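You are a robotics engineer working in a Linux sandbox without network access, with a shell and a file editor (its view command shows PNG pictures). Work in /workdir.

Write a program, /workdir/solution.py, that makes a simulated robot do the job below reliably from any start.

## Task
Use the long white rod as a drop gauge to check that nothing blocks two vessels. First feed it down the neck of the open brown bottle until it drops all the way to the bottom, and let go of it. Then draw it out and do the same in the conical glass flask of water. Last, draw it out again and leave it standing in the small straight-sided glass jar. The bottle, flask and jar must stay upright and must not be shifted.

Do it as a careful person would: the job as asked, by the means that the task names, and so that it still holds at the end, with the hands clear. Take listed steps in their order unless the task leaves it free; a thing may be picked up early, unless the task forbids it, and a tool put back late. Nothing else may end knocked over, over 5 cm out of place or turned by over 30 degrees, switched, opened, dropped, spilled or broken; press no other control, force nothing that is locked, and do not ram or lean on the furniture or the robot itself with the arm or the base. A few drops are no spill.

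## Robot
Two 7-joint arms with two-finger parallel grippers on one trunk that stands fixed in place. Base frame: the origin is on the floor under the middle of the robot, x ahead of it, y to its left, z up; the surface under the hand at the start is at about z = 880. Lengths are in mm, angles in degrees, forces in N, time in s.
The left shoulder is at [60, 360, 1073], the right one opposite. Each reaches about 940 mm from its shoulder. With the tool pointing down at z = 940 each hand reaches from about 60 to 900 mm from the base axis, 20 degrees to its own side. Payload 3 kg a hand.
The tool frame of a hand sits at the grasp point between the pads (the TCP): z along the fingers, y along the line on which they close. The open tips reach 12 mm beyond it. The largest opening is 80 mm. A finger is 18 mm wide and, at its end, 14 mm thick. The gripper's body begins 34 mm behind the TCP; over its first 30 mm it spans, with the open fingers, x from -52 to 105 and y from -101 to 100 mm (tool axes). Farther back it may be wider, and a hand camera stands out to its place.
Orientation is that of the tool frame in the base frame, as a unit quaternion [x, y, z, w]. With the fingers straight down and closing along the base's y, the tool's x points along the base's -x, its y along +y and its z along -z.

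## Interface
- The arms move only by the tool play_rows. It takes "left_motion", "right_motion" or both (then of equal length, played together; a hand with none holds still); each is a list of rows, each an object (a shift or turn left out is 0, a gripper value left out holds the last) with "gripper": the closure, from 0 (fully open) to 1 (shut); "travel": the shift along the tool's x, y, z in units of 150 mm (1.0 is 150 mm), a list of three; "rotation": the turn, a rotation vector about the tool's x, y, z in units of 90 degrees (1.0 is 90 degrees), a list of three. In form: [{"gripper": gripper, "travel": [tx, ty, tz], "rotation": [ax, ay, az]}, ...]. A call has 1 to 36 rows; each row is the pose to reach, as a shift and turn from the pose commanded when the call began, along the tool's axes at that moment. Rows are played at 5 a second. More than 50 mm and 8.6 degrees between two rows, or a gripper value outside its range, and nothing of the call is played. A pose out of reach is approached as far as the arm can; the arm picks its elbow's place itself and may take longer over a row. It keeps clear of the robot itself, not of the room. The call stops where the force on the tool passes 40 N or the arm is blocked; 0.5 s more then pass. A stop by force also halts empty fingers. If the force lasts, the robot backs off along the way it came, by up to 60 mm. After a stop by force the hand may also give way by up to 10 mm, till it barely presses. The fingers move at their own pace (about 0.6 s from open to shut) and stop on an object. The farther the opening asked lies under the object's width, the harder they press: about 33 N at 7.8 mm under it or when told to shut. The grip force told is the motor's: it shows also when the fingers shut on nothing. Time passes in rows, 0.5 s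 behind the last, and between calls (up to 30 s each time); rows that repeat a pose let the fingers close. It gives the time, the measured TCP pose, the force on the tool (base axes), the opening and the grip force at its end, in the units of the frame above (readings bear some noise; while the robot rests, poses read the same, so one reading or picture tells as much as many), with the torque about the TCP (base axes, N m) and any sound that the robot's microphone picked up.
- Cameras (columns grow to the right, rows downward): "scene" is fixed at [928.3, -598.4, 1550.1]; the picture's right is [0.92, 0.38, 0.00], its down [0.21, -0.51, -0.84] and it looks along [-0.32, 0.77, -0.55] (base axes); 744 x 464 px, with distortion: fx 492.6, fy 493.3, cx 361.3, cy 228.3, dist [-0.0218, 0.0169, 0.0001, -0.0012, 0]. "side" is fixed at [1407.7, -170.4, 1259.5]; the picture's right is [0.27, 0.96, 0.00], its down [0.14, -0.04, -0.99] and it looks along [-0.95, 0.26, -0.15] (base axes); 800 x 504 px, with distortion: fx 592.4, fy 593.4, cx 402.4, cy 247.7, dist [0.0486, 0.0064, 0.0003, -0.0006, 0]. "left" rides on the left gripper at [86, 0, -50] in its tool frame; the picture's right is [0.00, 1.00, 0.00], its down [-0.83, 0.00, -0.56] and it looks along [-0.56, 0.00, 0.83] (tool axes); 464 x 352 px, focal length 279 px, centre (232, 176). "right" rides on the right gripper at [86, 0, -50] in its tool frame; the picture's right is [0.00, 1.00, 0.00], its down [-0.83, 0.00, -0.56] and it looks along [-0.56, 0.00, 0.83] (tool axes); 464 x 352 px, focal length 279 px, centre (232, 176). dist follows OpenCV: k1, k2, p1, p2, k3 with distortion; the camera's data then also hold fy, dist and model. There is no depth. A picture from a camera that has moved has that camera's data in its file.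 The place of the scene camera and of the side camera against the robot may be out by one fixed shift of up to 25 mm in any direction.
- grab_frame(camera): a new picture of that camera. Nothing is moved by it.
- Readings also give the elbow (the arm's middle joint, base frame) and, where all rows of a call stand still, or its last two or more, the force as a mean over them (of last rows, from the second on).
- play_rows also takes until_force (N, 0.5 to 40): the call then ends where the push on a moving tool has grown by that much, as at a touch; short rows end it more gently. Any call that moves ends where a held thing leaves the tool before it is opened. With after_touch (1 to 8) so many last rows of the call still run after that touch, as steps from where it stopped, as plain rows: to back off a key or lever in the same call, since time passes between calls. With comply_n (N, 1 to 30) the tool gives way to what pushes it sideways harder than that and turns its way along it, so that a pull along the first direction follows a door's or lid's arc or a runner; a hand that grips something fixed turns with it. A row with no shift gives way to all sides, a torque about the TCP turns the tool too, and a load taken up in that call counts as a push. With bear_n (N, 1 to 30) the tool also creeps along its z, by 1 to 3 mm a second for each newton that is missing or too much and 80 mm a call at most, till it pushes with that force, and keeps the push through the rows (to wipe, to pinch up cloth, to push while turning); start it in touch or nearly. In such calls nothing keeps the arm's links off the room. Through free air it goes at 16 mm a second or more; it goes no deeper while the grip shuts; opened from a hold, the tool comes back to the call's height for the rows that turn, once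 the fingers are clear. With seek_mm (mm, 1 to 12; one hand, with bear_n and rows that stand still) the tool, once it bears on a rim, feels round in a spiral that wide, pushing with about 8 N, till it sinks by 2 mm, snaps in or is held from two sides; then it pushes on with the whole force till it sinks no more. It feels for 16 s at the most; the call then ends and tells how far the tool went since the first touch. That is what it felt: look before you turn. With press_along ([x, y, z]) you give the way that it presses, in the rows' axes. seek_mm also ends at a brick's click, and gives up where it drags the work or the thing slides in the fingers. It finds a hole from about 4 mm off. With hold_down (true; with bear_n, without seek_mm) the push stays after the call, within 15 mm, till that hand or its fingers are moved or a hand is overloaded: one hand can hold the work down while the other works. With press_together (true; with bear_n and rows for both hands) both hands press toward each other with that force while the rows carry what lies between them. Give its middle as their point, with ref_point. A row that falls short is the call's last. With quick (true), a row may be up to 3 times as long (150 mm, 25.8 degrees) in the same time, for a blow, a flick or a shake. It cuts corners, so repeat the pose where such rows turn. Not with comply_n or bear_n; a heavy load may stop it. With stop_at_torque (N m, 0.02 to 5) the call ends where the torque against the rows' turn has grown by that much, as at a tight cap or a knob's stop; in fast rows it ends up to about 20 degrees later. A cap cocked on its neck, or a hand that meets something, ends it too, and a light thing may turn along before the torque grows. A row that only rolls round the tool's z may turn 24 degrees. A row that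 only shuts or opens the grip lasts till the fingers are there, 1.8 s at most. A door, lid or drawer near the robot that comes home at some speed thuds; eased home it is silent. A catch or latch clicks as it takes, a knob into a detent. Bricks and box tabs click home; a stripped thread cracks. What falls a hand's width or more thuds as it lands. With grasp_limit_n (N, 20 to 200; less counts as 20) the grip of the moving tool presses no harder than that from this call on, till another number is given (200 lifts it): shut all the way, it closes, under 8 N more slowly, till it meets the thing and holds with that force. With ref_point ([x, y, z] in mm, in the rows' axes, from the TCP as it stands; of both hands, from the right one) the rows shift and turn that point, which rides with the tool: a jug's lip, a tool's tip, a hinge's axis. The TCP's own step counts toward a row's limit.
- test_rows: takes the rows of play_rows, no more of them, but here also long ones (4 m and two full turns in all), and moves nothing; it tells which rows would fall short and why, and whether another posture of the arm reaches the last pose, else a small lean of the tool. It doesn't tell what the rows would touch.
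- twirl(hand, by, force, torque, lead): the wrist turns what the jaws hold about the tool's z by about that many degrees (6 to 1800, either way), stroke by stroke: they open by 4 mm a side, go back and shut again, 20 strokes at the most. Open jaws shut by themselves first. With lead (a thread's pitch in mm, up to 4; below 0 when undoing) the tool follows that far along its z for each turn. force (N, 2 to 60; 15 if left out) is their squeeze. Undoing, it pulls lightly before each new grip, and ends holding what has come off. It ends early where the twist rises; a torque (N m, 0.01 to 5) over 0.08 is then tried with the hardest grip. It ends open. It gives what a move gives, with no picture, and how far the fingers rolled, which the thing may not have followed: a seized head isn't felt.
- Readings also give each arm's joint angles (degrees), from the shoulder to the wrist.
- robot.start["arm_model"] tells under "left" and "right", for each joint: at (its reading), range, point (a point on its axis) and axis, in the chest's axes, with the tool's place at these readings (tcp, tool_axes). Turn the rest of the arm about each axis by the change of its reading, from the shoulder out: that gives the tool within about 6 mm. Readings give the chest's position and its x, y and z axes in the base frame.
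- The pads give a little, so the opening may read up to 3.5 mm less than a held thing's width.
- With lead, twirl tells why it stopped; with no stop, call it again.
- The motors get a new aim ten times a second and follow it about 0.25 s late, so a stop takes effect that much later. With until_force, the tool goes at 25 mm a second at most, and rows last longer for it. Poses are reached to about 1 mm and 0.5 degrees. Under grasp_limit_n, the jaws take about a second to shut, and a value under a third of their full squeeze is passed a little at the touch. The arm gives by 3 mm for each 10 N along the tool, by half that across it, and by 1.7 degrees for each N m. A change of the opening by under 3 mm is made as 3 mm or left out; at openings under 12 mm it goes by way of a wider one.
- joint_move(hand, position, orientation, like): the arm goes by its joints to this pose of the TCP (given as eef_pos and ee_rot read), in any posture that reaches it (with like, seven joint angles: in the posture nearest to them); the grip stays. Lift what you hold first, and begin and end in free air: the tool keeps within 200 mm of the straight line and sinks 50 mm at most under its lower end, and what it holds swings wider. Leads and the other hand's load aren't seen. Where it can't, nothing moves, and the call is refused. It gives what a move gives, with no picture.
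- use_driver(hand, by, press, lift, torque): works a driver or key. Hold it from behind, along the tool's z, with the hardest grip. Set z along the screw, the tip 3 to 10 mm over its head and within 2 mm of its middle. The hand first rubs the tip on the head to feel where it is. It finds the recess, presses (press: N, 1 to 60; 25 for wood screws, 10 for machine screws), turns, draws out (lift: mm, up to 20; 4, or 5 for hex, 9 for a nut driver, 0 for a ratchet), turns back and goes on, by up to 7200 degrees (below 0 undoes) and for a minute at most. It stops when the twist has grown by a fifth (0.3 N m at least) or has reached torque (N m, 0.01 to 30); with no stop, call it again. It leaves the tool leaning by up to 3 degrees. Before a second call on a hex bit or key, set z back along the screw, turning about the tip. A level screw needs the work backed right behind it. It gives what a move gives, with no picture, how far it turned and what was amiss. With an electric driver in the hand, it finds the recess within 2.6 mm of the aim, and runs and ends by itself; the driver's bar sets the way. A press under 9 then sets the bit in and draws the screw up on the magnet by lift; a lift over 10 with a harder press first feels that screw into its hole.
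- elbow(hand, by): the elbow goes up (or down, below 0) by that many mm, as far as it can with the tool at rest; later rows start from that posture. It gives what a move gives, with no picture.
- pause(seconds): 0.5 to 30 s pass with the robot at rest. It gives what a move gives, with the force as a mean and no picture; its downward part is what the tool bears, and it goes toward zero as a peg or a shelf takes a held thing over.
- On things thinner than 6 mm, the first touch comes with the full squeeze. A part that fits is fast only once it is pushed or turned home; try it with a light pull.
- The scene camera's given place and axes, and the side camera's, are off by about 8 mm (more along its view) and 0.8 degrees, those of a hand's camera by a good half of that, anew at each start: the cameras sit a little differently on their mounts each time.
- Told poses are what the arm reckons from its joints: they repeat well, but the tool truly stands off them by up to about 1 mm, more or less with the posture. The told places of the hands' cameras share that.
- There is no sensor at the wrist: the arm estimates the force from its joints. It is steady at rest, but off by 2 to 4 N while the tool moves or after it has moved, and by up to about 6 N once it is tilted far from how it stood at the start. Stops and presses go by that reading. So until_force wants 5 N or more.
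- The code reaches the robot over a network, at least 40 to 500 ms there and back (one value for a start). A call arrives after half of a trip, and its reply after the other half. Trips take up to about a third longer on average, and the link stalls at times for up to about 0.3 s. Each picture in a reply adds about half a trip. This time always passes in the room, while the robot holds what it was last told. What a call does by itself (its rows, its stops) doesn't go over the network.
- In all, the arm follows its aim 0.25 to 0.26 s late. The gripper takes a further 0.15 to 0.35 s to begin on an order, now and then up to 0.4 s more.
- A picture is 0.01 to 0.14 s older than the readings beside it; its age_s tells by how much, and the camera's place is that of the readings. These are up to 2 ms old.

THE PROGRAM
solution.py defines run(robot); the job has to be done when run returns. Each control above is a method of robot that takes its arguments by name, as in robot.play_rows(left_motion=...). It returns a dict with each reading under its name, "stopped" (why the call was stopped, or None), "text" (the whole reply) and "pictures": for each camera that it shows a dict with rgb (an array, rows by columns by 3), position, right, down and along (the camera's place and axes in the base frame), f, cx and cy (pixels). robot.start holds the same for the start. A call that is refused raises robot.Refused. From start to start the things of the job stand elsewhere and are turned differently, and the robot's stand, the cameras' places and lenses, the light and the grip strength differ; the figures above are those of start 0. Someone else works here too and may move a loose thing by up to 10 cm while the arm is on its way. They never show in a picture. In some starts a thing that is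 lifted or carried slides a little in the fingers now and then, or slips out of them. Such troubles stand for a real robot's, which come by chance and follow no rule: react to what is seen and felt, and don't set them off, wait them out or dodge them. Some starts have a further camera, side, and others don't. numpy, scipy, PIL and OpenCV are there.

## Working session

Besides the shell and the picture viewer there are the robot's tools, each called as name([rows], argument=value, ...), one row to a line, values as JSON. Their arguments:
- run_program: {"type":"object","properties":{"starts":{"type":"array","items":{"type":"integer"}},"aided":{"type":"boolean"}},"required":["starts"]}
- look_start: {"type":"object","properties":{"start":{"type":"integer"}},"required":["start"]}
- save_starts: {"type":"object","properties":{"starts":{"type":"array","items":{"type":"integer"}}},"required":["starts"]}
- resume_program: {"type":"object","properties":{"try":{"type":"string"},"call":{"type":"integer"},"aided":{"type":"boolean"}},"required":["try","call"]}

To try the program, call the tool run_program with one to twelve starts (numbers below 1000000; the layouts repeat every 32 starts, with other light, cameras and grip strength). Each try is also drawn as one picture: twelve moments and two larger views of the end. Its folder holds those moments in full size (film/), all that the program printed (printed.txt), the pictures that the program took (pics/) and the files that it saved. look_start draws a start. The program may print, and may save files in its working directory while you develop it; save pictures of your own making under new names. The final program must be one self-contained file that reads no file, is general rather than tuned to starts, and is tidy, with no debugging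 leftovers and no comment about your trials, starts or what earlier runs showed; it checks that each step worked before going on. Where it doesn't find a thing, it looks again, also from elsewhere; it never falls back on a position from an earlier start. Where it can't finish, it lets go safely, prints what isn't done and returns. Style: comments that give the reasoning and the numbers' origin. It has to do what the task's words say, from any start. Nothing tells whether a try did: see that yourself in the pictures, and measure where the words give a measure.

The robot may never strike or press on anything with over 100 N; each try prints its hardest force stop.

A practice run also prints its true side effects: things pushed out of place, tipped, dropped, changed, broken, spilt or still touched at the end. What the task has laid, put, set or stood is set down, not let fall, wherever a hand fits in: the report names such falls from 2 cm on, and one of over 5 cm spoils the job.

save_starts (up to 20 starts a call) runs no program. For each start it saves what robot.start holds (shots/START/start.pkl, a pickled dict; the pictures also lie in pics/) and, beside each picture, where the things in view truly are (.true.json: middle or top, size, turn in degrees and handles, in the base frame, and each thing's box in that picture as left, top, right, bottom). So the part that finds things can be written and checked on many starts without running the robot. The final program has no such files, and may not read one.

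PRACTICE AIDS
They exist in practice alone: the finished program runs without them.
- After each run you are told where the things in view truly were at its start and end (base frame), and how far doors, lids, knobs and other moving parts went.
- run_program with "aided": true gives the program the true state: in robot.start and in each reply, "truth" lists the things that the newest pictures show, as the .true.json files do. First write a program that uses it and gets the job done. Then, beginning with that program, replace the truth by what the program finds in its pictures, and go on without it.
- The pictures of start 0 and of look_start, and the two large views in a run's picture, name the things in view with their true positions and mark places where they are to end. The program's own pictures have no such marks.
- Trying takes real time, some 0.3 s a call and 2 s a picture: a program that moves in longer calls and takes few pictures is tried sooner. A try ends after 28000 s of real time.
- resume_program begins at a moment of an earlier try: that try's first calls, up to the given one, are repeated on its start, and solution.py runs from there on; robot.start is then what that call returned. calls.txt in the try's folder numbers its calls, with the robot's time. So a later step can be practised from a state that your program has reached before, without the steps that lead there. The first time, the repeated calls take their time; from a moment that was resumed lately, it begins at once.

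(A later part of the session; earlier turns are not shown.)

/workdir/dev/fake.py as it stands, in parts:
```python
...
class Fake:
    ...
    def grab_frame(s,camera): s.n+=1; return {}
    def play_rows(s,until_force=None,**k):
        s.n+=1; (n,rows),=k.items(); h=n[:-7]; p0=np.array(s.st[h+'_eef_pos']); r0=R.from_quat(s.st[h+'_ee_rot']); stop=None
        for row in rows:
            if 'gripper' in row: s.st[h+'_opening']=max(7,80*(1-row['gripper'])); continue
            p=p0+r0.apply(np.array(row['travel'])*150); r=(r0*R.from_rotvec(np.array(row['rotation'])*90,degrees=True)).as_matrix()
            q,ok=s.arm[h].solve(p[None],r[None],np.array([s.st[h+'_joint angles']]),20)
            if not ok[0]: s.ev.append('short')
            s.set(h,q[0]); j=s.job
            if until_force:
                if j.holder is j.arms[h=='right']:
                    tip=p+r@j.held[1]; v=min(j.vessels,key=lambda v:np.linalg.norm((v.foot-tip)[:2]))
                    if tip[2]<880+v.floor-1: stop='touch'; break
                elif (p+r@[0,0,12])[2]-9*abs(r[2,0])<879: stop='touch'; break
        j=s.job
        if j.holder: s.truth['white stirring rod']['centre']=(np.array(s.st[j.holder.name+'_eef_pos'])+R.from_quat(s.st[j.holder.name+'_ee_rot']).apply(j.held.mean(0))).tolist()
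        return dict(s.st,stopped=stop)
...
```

```bash
cd /workdir; cut -c1-260 runs/006_start0/trace.txt; echo; grep -v "joint_move.*\(park\|look\)" runs/006_start7/trace.txt | grep -v grab_frame | sed 's/ q=\[[^]]*\]//; s/play_rows/pr/; s/travel<travel_best<//' | cut -c1-230
```

```text
1 2.3 joint_move left travel<park<pick_up  p=[391.0, 480.3, 1338.4] F=[-0.8, 0.7, 1.2] o=79.9 g=0.0 q=[-19, -45, 0, 125, 0, 80, 0] ROD [670.0, 103.0, 884.0] -30.0 90
2 4.4 play_rows right jaws<pick_up  p=[585.5, -237.6, 1262.8] F=[1.1, -0.7, 2.1] o=36.2 g=0.0 q=[7, -3, 6, 94, 0, 89, 13] ROD [670.0, 103.0, 884.0] -30.0 90
3 6.4 joint_move right travel<travel_best<pick_up  p=[642.4, 56.5, 1051.8] F=[0.3, 0.6, 0.3] o=36.2 g=0.1 q=[34, 32, 2, 76, -1, 72, -24] ROD [670.0, 103.0, 884.0] -30.0 90
4 8.1 play_rows right glide<pick_up  p=[642.8, 54.3, 962.5] F=[0.5, 0.3, 1.5] o=36.2 g=0.0 q=[34, 36, 2, 83, -2, 61, -24] ROD [670.0, 103.0, 884.0] -30.0 90
5 8.1 grab_frame right grab<confirm_lying<pick_up  ROD [670.0, 103.0, 884.0] -30.0 90
6 11.7 play_rows right glide<pick_up  p=[642.6, 54.9, 898.7] F=[1.3, 0.2, 2.7] o=36.2 g=0.1 q=[34, 40, 2, 85, -2, 55, -24] ROD [670.0, 103.0, 884.0] -30.0 90
7 14.8 play_rows right glide<shift<pick_up stopped in row 12 (right hand): the force on the tool changed by as much as was asked; the commanded pose now lies on the row's line, as far along as the tool got p=[642.9, 55.0, 892.0] F=[1.3, -0.5, 1.8] o=36.2 g=0.1
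8 16.0 play_rows right glide<shift<pick_up  p=[642.9, 55.1, 893.1] F=[1.8, -1.3, 1.1] o=36.2 g=0.2 q=[34, 41, 2, 85, -2, 54, -24] ROD [670.0, 103.0, 884.0] -30.0 90
9 18.1 play_rows right jaws<grip<pick_up  p=[643.0, 55.0, 893.0] F=[1.6, -1.4, 1.2] o=6.5 g=33.0 q=[34, 41, 2, 85, -2, 54, -24] ROD [670.0, 103.0, 884.0] -30.0 90
10 19.7 play_rows right glide<shift<pick_up stopped in row 5 (right hand): the held thing left the tool; the commanded pose is now the measured one p=[641.9, 55.2, 958.2] F=[1.3, 0.7, -0.2] o=0.0 g=24.1 q=[33, 36, 3, 83, -2, 61, -24] ROD [667.0, 101.0, 884.0] 

2 5.1 pr right jaws<pick_up  p=[536.6, -217.3, 1264.6] F=[0.6, 0.7, -2.2] o=35.8 g=0.0 ROD [620.0, 53.0, 884.0] -30.0 90
3 7.5 joint_move right pick_up  p=[647.5, 100.9, 1051.8] F=[-0.4, -0.9, -2.1] o=35.8 g=0.1 ROD [620.0, 53.0, 884.0] -30.0 90
4 9.1 pr right glide<pick_up  p=[646.9, 100.1, 962.9] F=[0.3, 1.0, 0.2] o=35.8 g=0.0 ROD [620.0, 53.0, 884.0] -30.0 90
6 12.5 pr right glide<pick_up  p=[647.2, 100.6, 898.2] F=[1.3, 1.1, -0.4] o=35.8 g=0.1 ROD [620.0, 53.0, 884.0] -30.0 90
7 15.1 pr right glide<shift<pick_up stopped in row 10 (right hand): the force on the tool changed by as much as was asked; the commanded pose now lies on the row's line, as far along as the tool got p=[647.5, 100.9, 892.5] F=[1.5,
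8 16.1 pr right glide<shift<pick_up  p=[647.4, 100.8, 893.6] F=[0.2, 1.7, -1.5] o=35.8 g=0.0 ROD [620.0, 53.0, 884.0] -30.0 90
9 18.2 pr right jaws<grip<pick_up  p=[647.4, 100.7, 893.6] F=[0.2, 0.8, -1.4] o=6.4 g=33.0 ROD [620.0, 53.0, 884.0] -30.0 90
10 21.2 pr right glide<shift<pick_up  p=[647.8, 100.6, 1054.3] F=[0.7, 0.9, -2.4] o=6.4 g=32.7 ROD [620.0, 53.0, 1045.0] -30.0 90 inhand_err=[ 0.1  0.3 -0.3]
11 25.8 joint_move right pass_over  p=[661.1, -16.6, 1085.0] F=[0.3, 2.3, -1.3] o=6.4 g=33.1 ROD [631.0, 30.0, 1091.0] -147.0 74 inhand_err=[-0.1  0.1  0.4]
15 32.7 pr left jaws<pass_over  p=[690.8, 186.7, 1185.5] F=[0.2, -0.6, -1.3] o=35.8 g=0.0 ROD [631.0, 29.0, 1091.0] -148.0 74 inhand_err=[-0.7 -0.2  0.2]
16 36.2 joint_move left pass_over  p=[537.9, 142.6, 1304.1] F=[1.4, -2.1, -1.7] o=35.8 g=0.0 ROD [631.0, 29.0, 1091.0] -148.0 74 inhand_err=[-0.8  0.   0.1]
17 39.2 joint_move left pass_over  p=[560.3, 108.2, 1143.2] F=[1.5, -0.6, 1.3] o=35.8 g=0.1 ROD [631.0, 30.0, 1091.0] -148.0 74 inhand_err=[0.  0.3 0.4]
19 42.4 pr left glide<pass_over  p=[592.1, 87.4, 1112.7] F=[2.4, 1.3, 0.8] o=35.8 g=0.0 ROD [631.0, 30.0, 1091.0] -148.0 74 inhand_err=[-0.1  0.4  0.5]
20 44.6 pr left jaws<grip<pass_over  p=[592.1, 87.3, 1112.6] F=[2.3, 1.1, 0.7] o=8.1 g=33.5 ROD [631.0, 30.0, 1091.0] -148.0 73 inhand_err=[0.  0.3 0.4]
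21 46.6 pr right jaws<pass_over  p=[661.0, -16.8, 1084.9] F=[0.5, 1.1, -0.3] o=35.6 g=0.0 ROD [631.0, 30.0, 1091.0] -148.0 73 inhand_err=[-0.2  0.1  0.3]
22 48.2 pr right glide<shift<pass_over  p=[665.4, -31.7, 1133.8] F=[-1.8, 2.5, -1.4] o=35.6 g=0.0 ROD [631.0, 29.0, 1091.0] -148.0 73 inhand_err=[0.5 0.4 0.7]
24 54.1 joint_move left feed  p=[626.5, 187.9, 1254.3] F=[1.3, -0.8, 0.3] o=8.1 g=32.7 ROD [634.0, 138.0, 1202.0] 151.0 45 inhand_err=[ 0.4  0.9 -0. ]
25 56.1 joint_move left feed  p=[707.2, 238.8, 1213.4] F=[1.0, -0.4, 1.0] o=7.8 g=33.2 ROD [711.0, 238.0, 1140.0] 95.0 3 inhand_err=[0.9 0.8 0.7]
29 59.5 pr left glide<feed  p=[707.4, 238.1, 1213.1] F=[3.1, -0.8, -2.0] o=7.8 g=33.2 ROD [711.0, 237.0, 1140.0] 95.0 3 inhand_err=[0.8 0.4 0.4]
30 66.1 pr left glide<feed  p=[713.2, 233.2, 1064.2] F=[1.3, -1.5, -0.4] o=7.8 g=32.3 ROD [717.0, 232.0, 991.0] 94.0 3 inhand_err=[0.6 0.9 0.6]
31 68.9 pr left glide<shift<feed stopped in row 11 (left hand): the force on the tool changed by as much as was asked; the commanded pose now lies on the row's line, as far along as the tool got p=[713.5, 233.2, 1058.2] F=[0.1, -0
32 69.9 pr left glide<shift<feed  p=[712.9, 233.2, 1060.3] F=[1.5, -0.8, 0.0] o=7.8 g=32.9 ROD [716.0, 232.0, 987.0] 94.0 3 inhand_err=[1.2 0.6 0.3]
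33 71.1 pr left glide<feed  p=[705.5, 240.1, 1059.0] F=[2.6, -0.8, -1.1] o=7.8 g=33.0 ROD [712.0, 236.0, 986.0] 94.0 6 inhand_err=[0.7 0.1 0.7]
34 73.3 pr left jaws<feed  p=[705.6, 240.3, 1059.1] F=[2.0, -0.3, -0.3] o=35.8 g=0.0 ROD [711.0, 237.0, 985.0] 94.0 7
35 75.0 pr left glide<shift<feed  p=[679.8, 252.9, 1099.1] F=[2.4, 0.2, 1.2] o=35.8 g=0.1 ROD [711.0, 237.0, 985.0] 94.0 7
42 86.7 pr left jaws<draw_out  p=[616.7, 291.8, 1105.7] F=[1.8, -1.7, 0.7] o=35.8 g=0.1 ROD [711.0, 237.0, 985.0] 94.0 7
43 88.3 joint_move left draw_out  p=[669.4, 250.2, 1089.1] F=[2.5, -0.2, 1.6] o=35.8 g=0.0 ROD [711.0, 237.0, 985.0] 94.0 7
45 91.3 pr left glide<draw_out  p=[703.9, 242.1, 1054.8] F=[1.2, -1.4, 0.9] o=35.8 g=0.1 ROD [711.0, 237.0, 985.0] 94.0 7
46 93.5 pr left jaws<grip<draw_out  p=[703.9, 242.1, 1054.9] F=[1.2, -1.2, 0.9] o=7.6 g=32.9 ROD [711.0, 238.0, 985.0] 95.0 6
47 95.2 pr left glide<draw_out  p=[715.8, 234.3, 1060.3] F=[2.4, -1.8, -1.4] o=7.6 g=33.2 ROD [718.0, 233.0, 990.0] 96.0 2 inhand_err=[-0.7  0.4 -1.8]
48 99.0 pr left glide<draw_out  p=[716.0, 233.1, 1212.7] F=[1.8, -1.9, 0.0] o=7.6 g=32.6 ROD [716.0, 233.0, 1142.0] 97.0 0 inhand_err=[-0.4 -0.  -1.5]
49 101.4 joint_move left feed  p=[688.4, -202.1, 1221.5] F=[2.6, -1.0, 0.9] o=7.6 g=32.9 ROD [690.0, -205.0, 1151.0] 51.0 3 inhand_err=[-0.3 -0.1 -1.8]
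53 105.8 pr left glide<feed  p=[688.0, -202.4, 1222.0] F=[1.8, -0.5, -0.5] o=7.6 g=32.3 ROD [690.0, -205.0, 1152.0] 51.0 3 inhand_err=[-0.7 -0.2 -2.1]
54 112.8 pr left glide<feed  p=[693.6, -209.5, 1062.5] F=[2.9, -1.3, -0.7] o=7.6 g=33.1 ROD [696.0, -213.0, 992.0] 51.0 3 inhand_err=[-1.   0.3 -1.1]
55 116.0 pr left glide<shift<feed stopped in row 13 (left hand): the force on the tool changed by as much as was asked; the commanded pose now lies on the row's line, as far along as the tool got p=[693.2, -209.6, 1054.6] F=[0.5, 
56 117.0 pr left glide<shift<feed  p=[693.1, -209.6, 1056.5] F=[0.7, -0.6, 1.0] o=7.6 g=33.3 ROD [695.0, -213.0, 986.0] 51.0 3 inhand_err=[-0.7 -0.1 -1.4]
57 118.2 pr left glide<feed  p=[689.4, -202.2, 1056.6] F=[1.6, -1.4, 0.0] o=7.6 g=32.9 ROD [693.0, -208.0, 986.0] 51.0 5 inhand_err=[-0.5  0.2 -1.2]
58 120.2 pr left jaws<feed  p=[689.6, -202.2, 1056.6] F=[1.7, -1.0, 0.4] o=35.6 g=0.0 ROD [691.0, -206.0, 984.0] 51.0 7
59 122.0 pr left glide<shift<feed  p=[670.3, -172.4, 1090.7] F=[2.7, -0.5, 0.7] o=35.6 g=0.1 ROD [691.0, -206.0, 984.0] 51.0 7
66 133.6 pr right jaws<draw_out  p=[615.6, -282.0, 1104.0] F=[0.1, 0.7, -1.2] o=35.6 g=0.2 ROD [691.0, -206.0, 984.0] 51.0 7
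67 135.4 joint_move right draw_out  p=[644.2, -257.1, 1140.4] F=[-0.7, 1.5, -1.9] o=35.6 g=0.0 ROD [691.0, -206.0, 984.0] 51.0 7
68 137.0 joint_move right draw_out  p=[659.2, -199.7, 1095.4] F=[0.7, -1.5, -0.2] o=35.6 g=0.1 ROD [691.0, -206.0, 984.0] 51.0 7
70 140.1 pr right glide<draw_out  p=[685.4, -198.5, 1053.6] F=[1.2, 1.5, 0.1] o=35.6 g=0.1 ROD [691.0, -206.0, 984.0] 51.0 7
71 142.1 pr right jaws<grip<draw_out  p=[685.5, -198.5, 1053.6] F=[0.6, 0.0, -0.7] o=7.6 g=32.8 ROD [691.0, -205.0, 984.0] 50.0 7
72 143.9 pr right glide<draw_out  p=[693.8, -210.0, 1058.8] F=[-1.2, 1.9, -1.0] o=7.6 g=33.1 ROD [697.0, -213.0, 989.0] 50.0 3 inhand_err=[-1.4  0.2 -1.6]
73 148.3 pr right glide<draw_out  p=[696.1, -212.5, 1222.5] F=[-0.4, -0.2, -2.5] o=7.6 g=33.1 ROD [697.0, -212.0, 1152.0] 49.0 0 inhand_err=[-1.   0.2 -1.2]
74 150.1 joint_move right feed  p=[587.8, -229.3, 1262.9] F=[0.5, 0.6, -2.2] o=7.6 g=33.1 ROD [591.0, -227.0, 1193.0] 49.0 2 inhand_err=[-1.9 -0.4 -1.3]
75 151.4 joint_move right feed  p=[581.6, -263.5, 1186.9] F=[1.1, 1.7, -1.6] o=7.6 g=33.5 ROD [586.0, -262.0, 1117.0] 46.0 3 inhand_err=[-1.   0.7 -1.7]
79 156.0 pr right glide<feed  p=[580.8, -262.8, 1187.0] F=[-0.7, 1.4, -1.1] o=7.6 g=33.6 ROD [586.0, -262.0, 1117.0] 46.0 3 inhand_err=[-1.8  0.2 -1.1]
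80 161.6 pr right glide<feed  p=[587.1, -261.0, 1066.5] F=[-0.5, 1.9, -0.3] o=7.6 g=33.0 ROD [592.0, -260.0, 996.0] 47.0 3 inhand_err=[-1.4 -0.3 -0.8]
81 164.9 pr right glide<shift<feed stopped in row 13 (right hand): the force on the tool changed by as much as was asked; the commanded pose now lies on the row's line, as far along as the tool got p=[587.0, -261.6, 1058.0] F=[-0.
82 165.9 pr right glide<shift<feed  p=[587.1, -261.5, 1060.3] F=[0.1, 1.2, -2.0] o=7.6 g=32.9 ROD [592.0, -261.0, 990.0] 47.0 3 inhand_err=[-1.4 -0.8 -1. ]
83 168.8 pr right glide<feed  p=[552.9, -268.6, 1054.5] F=[0.6, 0.0, -2.3] o=7.6 g=32.7 ROD [571.0, -265.0, 987.0] 47.0 14 inhand_err=[-1.1 -0.4 -1.8]
84 170.8 pr right jaws<feed  p=[552.4, -269.4, 1054.5] F=[1.6, 0.2, -1.3] o=35.6 g=0.0 ROD [572.0, -264.0, 979.0] 49.0 27
85 172.6 pr right glide<shift<feed  p=[518.2, -275.8, 1089.6] F=[0.6, 1.2, -1.4] o=35.6 g=0.1 ROD [572.0, -264.0, 979.0] 49.0 27
```

View /workdir/runs/006_start25/film.png

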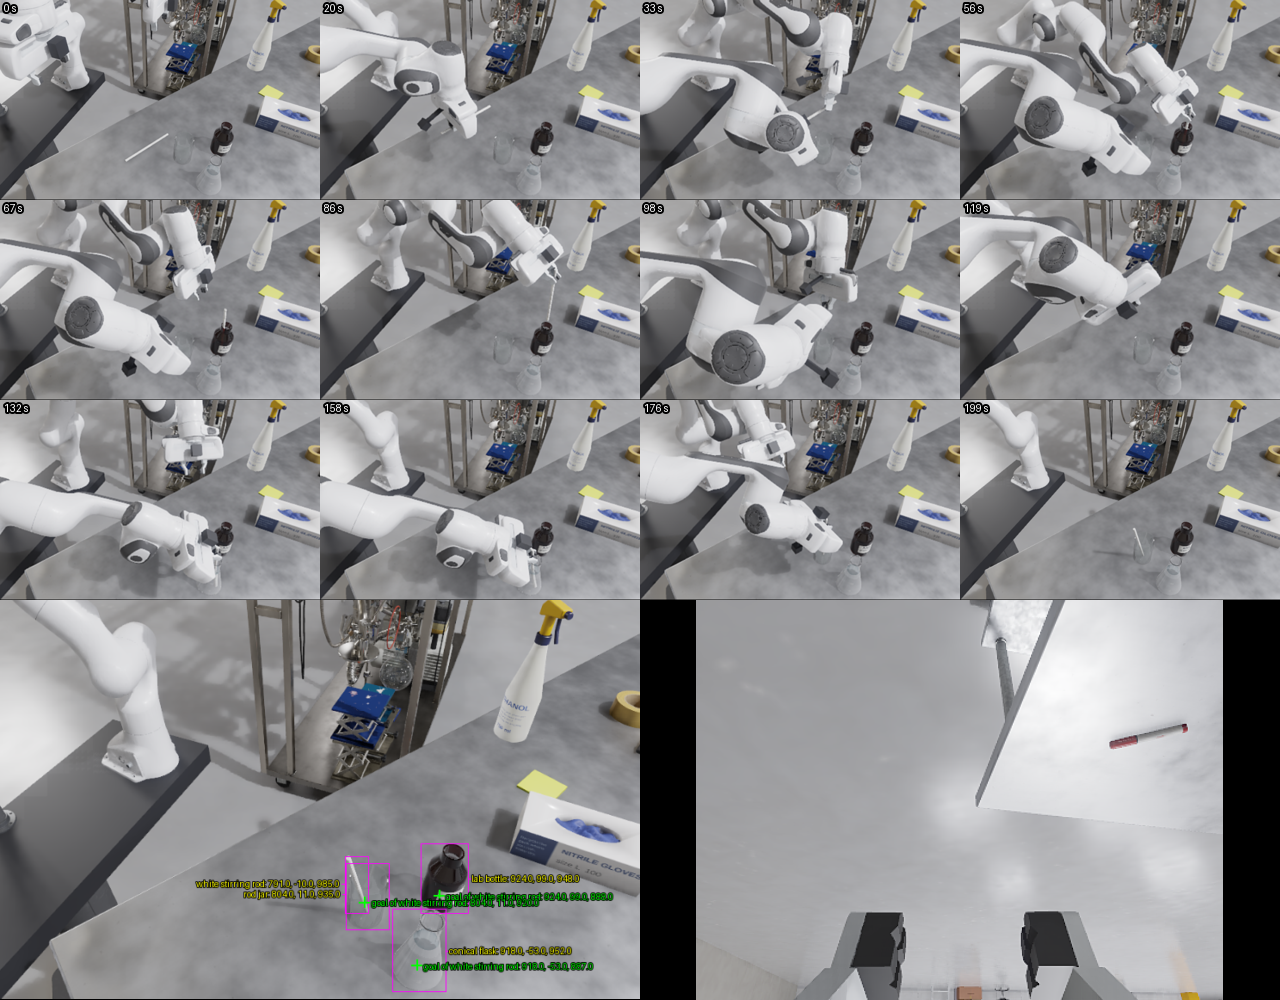

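```bash
cd /workdir && ls && ls dev runs && cat dev/p1_base.py
```

```text
dev
dump.py
mont.py
pics
runs
shots
solution.py
start0
z.py
z2.py
dev:
__pycache__
core0.py
dev_tail.py
fake.py
p1_base.py
p3_motion.py
p4_stub.py
p5_job.py
prof.py
rec.py

runs:
003_start0
004_start0
004_start18
004_start25
004_start7
005_start26
005_start4
006_start0
006_start25
006_start7
"""Gauge a bottle and a flask with a rod, then leave the rod standing in a jar.

The vessels are light and the arms feel nothing under some 5 N, so the rod has to pass the
necks untouched: all aiming is done by sight, and force only tells of the bottom.

 1. Both hand cameras survey the bench and are calibrated on the way.
 2. One hand pinches the rod off the bench and passes it to the other, which takes it by its
    end and at a slant. A hand pointing straight down cannot reach far at that height; a
    slanted one can, and its body still stays above the other vessels.
 3. Over each vessel the free hand's camera checks where the rod's tip and the mouth really
    are. The rod is fed down until it is felt to stand, let go, and looked at.

Lengths are in mm and angles in degrees, in the base frame unless a comment says otherwise.
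"""
import itertools

import cv2
import numpy as np
from scipy.optimize import least_squares
from scipy.spatial.transform import Rotation

X, Y, Z = np.eye(3)

# The rod's size, as listed for the thing.
ROD_LENGTH = 200.0
ROD_RADIUS = 4.0
# Standing in the flask the rod sticks out by 58 mm. A grip 28 mm under its top leaves the
# finger tips 15 mm over the rim, and as much rod behind the pads in case it slides.
GRIP_BELOW_TOP = 28.0
# Angles between rod and fingers to choose from: small ones keep the wrist high, large ones
# reach far.
SLANTS = (30.0, 40.0, 50.0)
# Gap between the rod's tip and a rim, before it goes in and after it is out.
HOVER = 25.0
# From the robot's description: the widest opening, and how far the tips pass the TCP.
WIDE_OPEN = 80.0
FINGER_TIP = 12.0
# Opening round the rod: 14 mm of room a side.
AJAR = 36.0
# The arm's force estimate wanders by up to 6 N, so a touch has to be more than that.
TOUCH = 7.0


class Trouble(Exception):
    """A step did not work out; the job looks at the rod again and goes on from there."""


class Vessel:
    """An upright vessel of revolution. Heights count from the bench."""

    def __init__(self, name, profile, bore, neck, floor):
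        self.name = name
        self.profile = np.array(profile, float)  # (height, outer radius), bottom to top
        self.height = self.profile[-1, 0]
        self.bore = bore    # inner radius of the mouth
        self.neck = neck    # height of the middle of the narrow part
        self.floor = floor  # height of the inner bottom
        self.foot = None    # middle of the underside, once it is found

    def at(self, height):
        return self.foot + np.multiply.outer(height, Z)


def make_vessels():
    """Overall sizes are the things' listed ones; the rest is measured on their outlines."""
    return (Vessel("bottle", [(0, 32.5), (4, 35), (88, 35), (116, 18.4), (136, 18.4)], 15.5, 126, 4),
            Vessel("flask", [(0, 39), (4, 42), (102, 16.5), (145, 16.5)], 15.0, 124, 3),
            Vessel("jar", [(0, 33), (110, 33)], 30.0, 110, 7))


# ------------------------------------------------------------------------------ geometry

def norm(v):
    return np.linalg.norm(v, axis=-1)


def unit(v):
    return v / np.maximum(norm(v), 1e-9)[..., None]


def dot(a, b):
    return (a * b).sum(-1)


def turned(rot, v):
    return (rot @ v[..., None])[..., 0]


def heading(azimuth, elevation=0.0):
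    a, e = np.broadcast_arrays(np.radians(azimuth), np.radians(elevation))
    return np.stack([np.cos(a) * np.cos(e), np.sin(a) * np.cos(e), np.sin(e)], -1)


def azimuth_of(v):
    return np.degrees(np.arctan2(v[..., 1], v[..., 0]))


def frame(z, y):
    """Axes, as columns, with z along `z` and y as near to `y` as it can be."""
    x = unit(np.cross(y, z))
    z = np.broadcast_to(unit(z), x.shape)
    return np.stack([x, np.cross(z, x), z], -1)


def grid(*values):
    """All combinations of the given values, one flat array for each."""
    return [a.ravel() for a in np.meshgrid(*values, indexing="ij")]


def along(rod, distance):
    """Points of a rod, given as its (top, tip) ends, at distances from its top."""
    top, tip = rod[..., :1, :], rod[..., 1:, :]
    return top + (tip - top) * (np.asarray(distance, float) / ROD_LENGTH)[:, None]


def slanted_grip(slant):
    """The rod's ends in the tool frame when it is held by its top, tip to the camera's side."""
    axis = np.array([np.sin(np.radians(slant)), 0.0, np.cos(np.radians(slant))])
    return np.outer([-GRIP_BELOW_TOP, ROD_LENGTH - GRIP_BELOW_TOP], axis)


def hold_pose(held, tip, axis, jaw):
    """Tool pose that puts a held rod's tip at `tip` and the rod along `axis`, with the jaws
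    closing along `jaw`."""
    rot = frame(axis, jaw) @ frame(held[1] - held[0], Y).T
    return tip - rot @ held[1], rot


# ---------------------------------------------------------------------------- the arms

class Arm:
    """Kinematics and bulk of one arm, with its latest readings. Works on batches of postures."""

    def __init__(self, name, start):
        self.name = name
        model = start["arm_model"][name]
        chest, axes = np.array(start["chest position"]), np.array(start["chest axes"]).T
        self.zero = np.array(model["at"])
        self.low, self.high = np.array(model["range"]).T
        self.points = np.array(model["point"]) @ axes.T + chest
        self.axes = unit(np.array(model["axis"]) @ axes.T)
        self.cross = np.cross(np.eye(3), self.axes[:, None])
        self.tcp = axes @ model["tcp"] + chest
        self.tool_axes = Rotation.from_matrix(axes @ np.array(model["tool_axes"]).T).as_matrix()
        self.shoulder = self.points[0]
        self.outward = np.sign(self.shoulder[1])
        self._build_balls()
        self.read(start)

    def read(self, reply):
        self.q = np.array(reply[self.name + "_joint angles"])
        self.pos = np.array(reply[self.name + "_eef_pos"])
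        self.rot = Rotation.from_quat(reply[self.name + "_ee_rot"]).as_matrix()
        self.opening = reply[self.name + "_opening"]

    def _build_balls(self):
        """Cover the arm with balls: the hand after the robot's description, the links after
        their look in the cameras, taken as wide on both sides as on the wider one."""
        shoulder, _, upper, elbow, wrist = self.points[:5]
        fore = self.axes[4] * np.sign(self.axes[4] @ (wrist - elbow))
        balls = [(1, shoulder + f * (upper - shoulder), 70) for f in (0.35, 0.7, 1.0)]
        balls += [(2, elbow + s * self.axes[3], 65) for s in (-55, 55)]
        balls += [(4, wrist - d * fore, 62) for d in (380, 300, 225)]
        balls += [(4, wrist - d * fore + s * self.axes[5], r)
                  for d, r in ((150, 50), (75, 52), (0, 62)) for s in (-58, 58)]
        self.links_end = len(balls)
        hand = [(0, 0, z, 50) for z in (-250, -207, -165, -125)]
        hand += [(10, y, -120, 34) for y in (-68, 68)]
        hand += [(0, y, z, 27) for y in range(-78, 79, 26) for z in (-58, -85)]
        hand += [(-36, 0, -58, 27), (55, 0, -82, 18), (92, 0, -60, 26)]
        balls += [(6, self.tcp + self.tool_axes @ b[:3], b[3]) for b in hand]
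        self.ball_link, self.ball_at, self.ball_radius = (np.array(c) for c in zip(*balls))

    def links(self, q):
        """Turn and shift of every link from the model's posture."""
        angle = np.radians(q - self.zero)[..., None, None]
        step = np.eye(3) + np.sin(angle) * self.cross + (1 - np.cos(angle)) * (self.cross @ self.cross)
        rots, shifts = [step[:, 0]], [self.points[0] - step[:, 0] @ self.points[0]]
        for i in range(1, 7):
            shifts.append(shifts[-1] + turned(rots[-1], self.points[i] - step[:, i] @ self.points[i]))
            rots.append(rots[-1] @ step[:, i])
        return np.stack(rots, 1), np.stack(shifts, 1)

    def tool(self, q):
        rots, shifts = self.links(q)
        return rots[:, 6] @ self.tcp + shifts[:, 6], rots[:, 6] @ self.tool_axes

    def balls(self, q, opening, held=None):
        """Centres and radii for arm and hand, then four for the fingers, then the held rod's."""
        rots, shifts = self.links(q)
        body = turned(rots[:, self.ball_link], self.ball_at) + shifts[:, self.ball_link]
        extra = [(0, s * (opening / 2 + y), z, r) for s in (-1, 1) for y, z, r in ((7, 1, 11), (13, -20, 13))]
        if held is not None:
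            extra += [(*p, 7) for p in along(held, np.linspace(3, ROD_LENGTH - 3, 14))]
        extra = np.array(extra)
        extra_at = self.tcp + extra[:, :3] @ self.tool_axes.T
        rest = turned(rots[:, 6:], extra_at) + shifts[:, 6:]
        return np.concatenate([body, rest], 1), np.concatenate([self.ball_radius, extra[:, 3]])

    def solve(self, pos, rot, q, rounds):
        """Damped least squares from the postures q. A radian weighs as much as 300 mm."""
        q = np.array(q, float)
        miss = np.full(len(q), np.inf)
        live = np.arange(len(q))
        for _ in range(rounds):
            rots, shifts = self.links(q[live])
            tcp = rots[:, 6] @ self.tcp + shifts[:, 6]
            twist = rot[live] @ (rots[:, 6] @ self.tool_axes).transpose(0, 2, 1)
            error = np.hstack([pos[live] - tcp, 300 * Rotation.from_matrix(twist).as_rotvec()])
            miss[live] = norm(error)
            axes, points = turned(rots, self.axes), turned(rots, self.points) + shifts
            jac_t = np.concatenate([np.cross(axes, tcp[:, None] - points), 300 * axes], 2)
            gram = jac_t.transpose(0, 2, 1) @ jac_t + (20 + miss[live])[:, None, None] * np.eye(6)
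            step = np.degrees(jac_t @ np.linalg.solve(gram, error[..., None]))[..., 0]
            step /= np.maximum(1, np.abs(step).max(1, keepdims=True) / 20)
            q[live] = np.clip(q[live] + step, self.low + 4, self.high - 4)
            live = live[miss[live] > 0.1]
            if not len(live):
                break
        return q, miss < 0.5

    def follow(self, pos, rot, first=None):
        """Postures along each of N paths of K tool poses, and what each path costs (inf if it
        is out of reach). Without `first` the start posture is free: the best of several."""
        count = len(pos)
        if first is None:
            # Elbow up, arm turned toward the wrist's place, wrist in each of its usual ways.
            wrists = ((0, 60, 0), (-70, 50, 60), (70, 50, -60), (0, 60, -150))
            first = np.tile([(0, -10, 0, 100, *w) for w in wrists], (count, 1)).astype(float)
            pos, rot = np.repeat(pos, len(wrists), 0), np.repeat(rot, len(wrists), 0)
            wrist = pos[:, 0] - 207 * rot[:, 0, :, 2]
            first[:, 0] = azimuth_of(wrist - self.shoulder) * self.axes[0, 2]
        q, cost = np.zeros(pos.shape[:2] + (7,)), np.zeros(len(pos))
        live, last = np.arange(len(pos)), np.broadcast_to(first, (len(pos), 7))
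        for k in range(pos.shape[1]):
            last, reached = self.solve(pos[live, k], rot[live, k], last, 25 if k else 40)
            q[live, k] = last
            cost[live] = np.maximum(cost[live], np.where(reached, self.strain(last), np.inf))
            keep = np.isfinite(cost[live])
            live, last = live[keep], last[keep]
            if not len(live):
                break
        best = cost.reshape(count, -1).argmin(1) + np.arange(count) * (len(pos) // count)
        return q[best], cost[best]

    def strain(self, q):
        """0 for an easy posture, above 1 near a joint's end. The arm is at full stretch with
        the elbow at 27 degrees, and folds the camera onto the forearm past 140 at the wrist."""
        spare = np.minimum(q - self.low, self.high - q)
        cost = (np.maximum(0, 1 - spare / 20) ** 2).sum(1) * 4
        cost += 3 * np.maximum(0, (62 - q[:, 3]) / 25) ** 2
        cost += (q[:, 2] / 90) ** 2 + 0.5 * (q[:, 4] / 120) ** 2 + 0.3 * (q[:, 6] / 150) ** 2
        return np.where((q[:, 3] < 35) | (q[:, 5] > 140), np.inf, cost)
```

```bash
cd /workdir && cat dev/p3_motion.py dev/p4_stub.py
```

```text
# ------------------------------------------------------------------ moving without touching

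class Cell:
    """The two arms, what is known to stand round them, and moves that keep clear of it."""

    def __init__(self, robot):
        self.robot = robot
        self.arms = [Arm(name, robot.start) for name in ("left", "right")]
        self.bench = 880.0  # from the robot's description; refined by sight and by touch
        self.vessels = make_vessels()
        self.holder = None  # the arm that has the rod
        self.held = None    # then the rod's (top, tip) in that arm's tool frame
        self.resting = None  # else its (top, tip) in the base frame, if known
        self.random = np.random.default_rng(0)

    def other(self, arm):
        return self.arms[arm is self.arms[0]]

    def call(self, control, **arguments):
        reply = getattr(self.robot, control)(**arguments)
        for arm in self.arms:
            if arm.name + "_eef_pos" in reply:
                arm.read(reply)
        return reply

    def carried(self):
        """The held rod's ends in the base frame."""
        return self.holder.pos + self.held @ self.holder.rot.T

    def body(self, arm, q=None, with_rod=True):
        held = self.held if with_rod and arm is self.holder else None
        return arm.balls(arm.q[None] if q is None else q, arm.opening, held)

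    def room_gap(self, arm, centres, radii):
        """Least gap, for each posture, to the bench, the vessels and the robot's own stand."""
        over_bench = centres[..., 2] - radii - self.bench
        # The links stay 100 mm up, over such clutter as boxes; the fingers may reach the bench.
        over_bench[:, :arm.links_end] -= 100
        over_bench[:, len(arm.ball_radius):] = np.inf
        gap = over_bench.min(1)
        for vessel in self.vessels:
            if vessel.foot is None:
                continue
            # A stack of discs, each as wide as the vessel is at the disc's lower face.
            levels = np.linspace(4, vessel.height, 8)
            widths = np.interp(levels[:-1], *vessel.profile.T) + 2
            offset = centres - vessel.foot
            aside = np.maximum(0, norm(offset[..., :2])[..., None] - widths)
            above = np.maximum(0, offset[..., 2:] - levels[1:])
            gap = np.minimum(gap, (np.hypot(aside, above).min(2) - radii).min(1))
        # The mast between the shoulders, with its head.
        return np.minimum(gap, (norm(centres[..., :2]) - radii).min(1) - 70)

    def gap(self, arm, q, opening=None, rod=True, partner=True):
        """Least gap of each posture to all that is known. `rod` and `partner` tell whether the
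        rod and the other arm, as they are now, count."""
        held = self.held if rod and arm is self.holder else None
        centres, radii = arm.balls(q, arm.opening if opening is None else opening, held)
        gap = self.room_gap(arm, centres, radii)
        if partner:
            gap = np.minimum(gap, ball_gap(centres, radii, *self.body(self.other(arm), None, rod)) - 10)
        if rod and self.resting is not None:
            points = along(self.resting, np.linspace(3, ROD_LENGTH - 3, 14))
            gap = np.minimum(gap, ball_gap(centres, radii, points[None], np.full(14, 7)))
        return gap

    def rate(self, arm, pos, rot, first=None, least=5.0, **what):
        """Postures and costs of N paths of tool poses; a path with gaps under `least` is out."""
        q, cost = arm.follow(pos, rot, first)
        live = np.flatnonzero(np.isfinite(cost))
        if len(live):
            gap = self.gap(arm, q[live].reshape(-1, 7), **what).reshape(len(live), -1).min(1)
            cost[live] += np.where(gap < least, np.inf, 3 * np.maximum(0, 1 - (gap - least) / 25) ** 2)
        return q, cost

    # ---- far moves, by the joints

    def leg_gap(self, arm, start, end):
        """How far straight joint moves stay inside their margin: 25 mm, less next to their
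        ends, which may well be close to something."""
        share = np.linspace(0, 1, 2 + int(min(40, np.abs(end - start).max() / 3)))
        q = start[:, None] + share[:, None] * (end - start)[:, None]
        gap = self.gap(arm, q.reshape(-1, 7)).reshape(q.shape[:2])
        tcp = arm.tool(q.reshape(-1, 7))[0].reshape(q.shape[:2] + (3,))
        margin = np.minimum(25, np.minimum(gap[:, :1] + 0.15 * norm(tcp - tcp[:, :1]),
                                           gap[:, -1:] + 0.15 * norm(tcp - tcp[:, -1:])) - 3)
        return (gap - margin).min(1)

    def route(self, arm, goal):
        """Postures to pass on the way to `goal`: none if the straight way is clear, else one
        or two of many drawn near it, higher up or closer in. None if there is no way."""
        if self.leg_gap(arm, arm.q[None], goal[None])[0] >= 0:
            return [goal]
        share = self.random.choice([0.0, 0.5, 1.0], 60)[:, None]
        near = arm.q + share * (goal - arm.q)
        pos, rot = arm.tool(near)
        pos = pos + self.random.uniform((-90, -90, 10), (90, 90, 200), pos.shape)
        pos -= self.random.uniform(0, 0.3, (len(pos), 1)) * (pos - arm.shoulder) * (1, 1, 0)
        via, reached = arm.solve(pos, rot, near, 20)
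        via = np.vstack([via[reached], self.rest_postures(arm)])
        via = via[self.gap(arm, via) > 25]
        if not len(via):
            return None
        start, end = np.broadcast_to(arm.q, via.shape), np.broadcast_to(goal, via.shape)
        out, back = via[self.leg_gap(arm, start, via) >= 0], via[self.leg_gap(arm, via, end) >= 0]
        pairs = sorted(itertools.product(out, back), key=lambda p: norm(np.diff([arm.q, *p, goal], axis=0)).sum()
                       + 30 * (p[0] != p[1]).any())
        for a, b in pairs[:40]:
            if (a == b).all():
                return [a, goal]
            if self.leg_gap(arm, a[None], b[None])[0] >= 0:
                return [a, b, goal]
        return None

    def travel(self, arm, goal):
        """Bring the arm to a posture. False if there is no clear way or the robot declines."""
        route = self.route(arm, goal)
        if route is None:
            return False
        for end in route:
            for q in self.short_legs(arm, arm.q, end):
                pos, rot = arm.tool(q[None])
                try:
                    reply = self.call("joint_move", hand=arm.name, position=pos[0].tolist(), like=q.tolist(),
                                      orientation=Rotation.from_matrix(rot[0]).as_quat().tolist())
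                except self.robot.Refused:
                    return False
                self.check(arm, reply)
        return True

    def short_legs(self, arm, start, end):
        """Halve a joint move until it keeps well within what joint_move allows (200 mm off the
        straight line, 50 mm under its lower end), so that it goes the way that was checked."""
        share = np.linspace(0, 1, 9)[:, None]
        tcp = arm.tool(start + share * (end - start))[0]
        off_line = norm(tcp - tcp[0] - share * (tcp[-1] - tcp[0])).max()
        if off_line < 120 and tcp[:, 2].min() > min(tcp[0, 2], tcp[-1, 2]) - 30:
            return [end]
        middle = (start + end) / 2
        return self.short_legs(arm, start, middle) + self.short_legs(arm, middle, end)

    def travel_best(self, arm, q, cost):
        """Go to the start of the cheapest path that can be reached, and tell which it is."""
        for index in np.argsort(cost)[:6]:
            if np.isfinite(cost[index]) and self.travel(arm, q[index, 0]):
                return index
        raise Trouble(f"the {arm.name} arm finds no clear way")

    def rest_postures(self, arm):
        """Drawn in and up with the hand pointing forward and down, turned more or less outward."""
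        turn = arm.outward * arm.axes[0, 2] * np.array([20.0, 45.0, -5.0])
        return np.array([(t, -45, 0, 125, 0, 80, 0) for t in turn])

    def park(self, arm):
        for q in self.rest_postures(arm):
            if np.abs(arm.q - q).max() < 5 or (self.gap(arm, q[None])[0] > 25 and self.travel(arm, q)):
                return
        raise Trouble(f"the {arm.name} arm cannot get out of the way")

    # ---- near moves, in straight lines

    def check(self, arm, reply):
        """Raise if a move was cut short or has lost the rod."""
        if arm is self.holder and arm.opening < ROD_RADIUS:
            self.holder = None
            raise Trouble("the rod slipped out of the fingers")
        if reply["stopped"]:
            raise Trouble(f"the {arm.name} arm was stopped: {reply['stopped']}")

    def glide(self, arm, pos, rot, speed, touch=False):
        """Move the tool through poses at `speed` mm/s. With `touch` the move ends at a contact,
        and tells whether there was one."""
        pos = np.vstack([arm.pos, np.reshape(pos, (-1, 3))])
        rot = Rotation.from_matrix(np.vstack([arm.rot[None], np.reshape(rot, (-1, 3, 3))]))
        poses = []
        for k in range(1, len(pos)):
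            turn = (rot[k - 1].inv() * rot[k]).as_rotvec()
            # Five rows a second; a turn counts by the way that the rod's far end goes.
            steps = int(np.ceil(max(norm(pos[k] - pos[k - 1]), ROD_LENGTH * norm(turn), 0.01) * 5 / speed))
            poses += [(pos[k - 1] + s * (pos[k] - pos[k - 1]), rot[k - 1] * Rotation.from_rotvec(s * turn))
                      for s in np.arange(1, steps + 1) / steps]
        for first in range(0, len(poses), 36):
            back = Rotation.from_matrix(arm.rot).inv()
            rows = [{"travel": (back.apply(p - arm.pos) / 150).tolist(),
                     "rotation": ((back * r).as_rotvec(degrees=True) / 90).tolist()}
                    for p, r in poses[first:first + 36]]
            reply = self.call("play_rows", **{arm.name + "_motion": rows}, **({"until_force": TOUCH} if touch else {}))
            if touch and reply["stopped"] and not (arm is self.holder and arm.opening < ROD_RADIUS):
                return True
            self.check(arm, reply)
        return False

    def shift(self, arm, offset, speed, touch=False):
        return self.glide(arm, arm.pos + offset, arm.rot, speed, touch)

    def jaws(self, arm, opening):
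        """Open or shut; the repeated rows give the fingers their second to get there."""
        self.call("play_rows", **{arm.name + "_motion": [{"gripper": 1 - opening / WIDE_OPEN}] * 5})


def ball_gap(centres, radii, others, other_radii):
    """Least gap between two sets of balls, for each posture."""
    square = dot(centres, centres)[:, :, None] + dot(others, others)[:, None] - 2 * centres @ others.transpose(0, 2, 1)
    return (np.sqrt(np.maximum(square, 0)) - radii[:, None] - other_radii).min((1, 2))


class Lookout(Cell):
    def __init__(self, robot):
        super().__init__(robot)
        self.mount = {}
        for arm in self.arms:
            pic = robot.start["pictures"][arm.name]
            self.mount[arm] = ((pic["position"] - arm.pos) @ arm.rot,
                               arm.rot.T @ np.stack([pic["right"], pic["down"], pic["along"]], 1))

    def truth(self, name):
        return self.robot.truth[name]

    def grab(self, arm, tag):
        self.robot.tag = tag
        self.call("grab_frame", camera=arm.name)

    def look(self, arms, points, distance, wish, tag):
        target = (points.min(0) + points.max(0)) / 2
        azimuth, elevation, far, roll = grid(np.arange(0, 360, 15.0), (15.0, 30, 45, 60, 75),
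                                             (1.0, 1.25, 1.6, 2.1), (0.0, -50, 50))
        sight = heading(azimuth, -elevation)
        eye = target - (distance * far)[:, None] * sight
        right = heading(azimuth + 90)
        down = np.cross(sight, right)
        axes = frame(sight, down * np.cos(np.radians(roll))[:, None] + right * np.sin(np.radians(roll))[:, None])
        base = wish(azimuth, elevation) + 2.5 * (far - 1) + np.abs(roll) / 150
        plans = []
        for arm in arms:
            rot = axes @ self.mount[arm][1].T
            pos = eye - rot @ self.mount[arm][0]
            centres, radii = self.body(self.other(arm), with_rod=False)
            centres, radii = centres[0, :-4], radii[:-4]
            ray = points[None] - eye[:, None]
            share = np.clip(np.einsum("npk,nbk->npb", ray, centres[None] - eye[:, None]) / dot(ray, ray)[..., None], 0, 1)
            miss = norm(eye[:, None, None] + share[..., None] * ray[:, :, None] - centres) - radii
            cost = base + 8 * (miss.min(2) < 0).mean(1)
            cost[norm(pos - 207 * rot[:, :, 2] - arm.shoulder) > 800] = np.inf
            few = np.argsort(cost)[:250]
            q, strain = self.rate(arm, pos[few, None], rot[few, None], least=25)
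            plans.append((cost[few] + strain + norm(q[:, 0] - arm.q) / 200, q, arm))
        cost, q, arm = min(plans, key=lambda plan: plan[0].min())
        self.travel_best(arm, q, cost)
        self.grab(arm, tag)
        return arm

    def true_rod(self):
        t = self.truth("white stirring rod")
        a, b = np.radians(t["yaw"] - 90), np.radians(t["tilt"])
        d = np.array([np.cos(a) * np.sin(b), np.sin(a) * np.sin(b), np.cos(b)])
        return np.array(t["centre"]) + np.outer((100, -100), d)

    def survey(self):
        for v, n in zip(self.vessels, ("lab bottle", "conical flask", "rod jar")):
            v.foot = np.array(self.truth(n)["centre"][:2] + [880.0])
        self.resting = self.true_rod()
        self.on_bench = np.array([v.foot for v in self.vessels] + [self.resting.mean(0)])

    def refresh(self):
        for v, n in zip(self.vessels, ("lab bottle", "conical flask", "rod jar")):
            v.foot = np.array(self.truth(n)["centre"][:2] + [880.0])

    def confirm_lying(self, arm):
        self.grab(arm, "confirm_lying")
        r = self.true_rod()
        self.resting = r if norm(r[0] - self.resting[0]) < norm(r[1] - self.resting[0]) else r[::-1]

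    def confirm_standing(self, arm, vessel):
        self.grab(arm, "confirm_standing")

    def confirm_held(self, arm):
        self.grab(arm, "confirm_held")

    def check_held(self, vessel=None):
        points = along(self.carried(), (60, 130, 200))
        if vessel:
            points = np.vstack([points, vessel.at(np.array([0, vessel.height]))])
        jaw = self.holder.rot[:, 1]
        self.look([self.other(self.holder)], points, 380 if vessel else 260,
                  lambda az, el: 5 * (1 - (heading(az, -el) @ jaw) ** 2) + (((el - 25) / 30) ** 2 if vessel else 0), "check_held")
        self.grab(self.holder, "own")
        self.refresh()

    def look_standing(self, vessel):
        points = np.vstack([along(self.resting, (0, 60)), vessel.at(np.array([20.0]))])
        a = self.look(self.arms, points, 240, lambda az, el: ((el - 30) / 20) ** 2, "standing")
        first = azimuth_of(vessel.foot - a.pos)
        self.look(self.arms, points, 240, lambda az, el: ((el - 30) / 20) ** 2 + 5 * heading(az - first)[:, 0] ** 2, "standing")
        c = np.array(self.truth("white stirring rod")["centre"])
        tip = self.resting[1].copy(); tip[2] = vessel.foot[2] + vessel.floor
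        self.resting = np.array([tip + unit(c - tip) * 200, tip])
```

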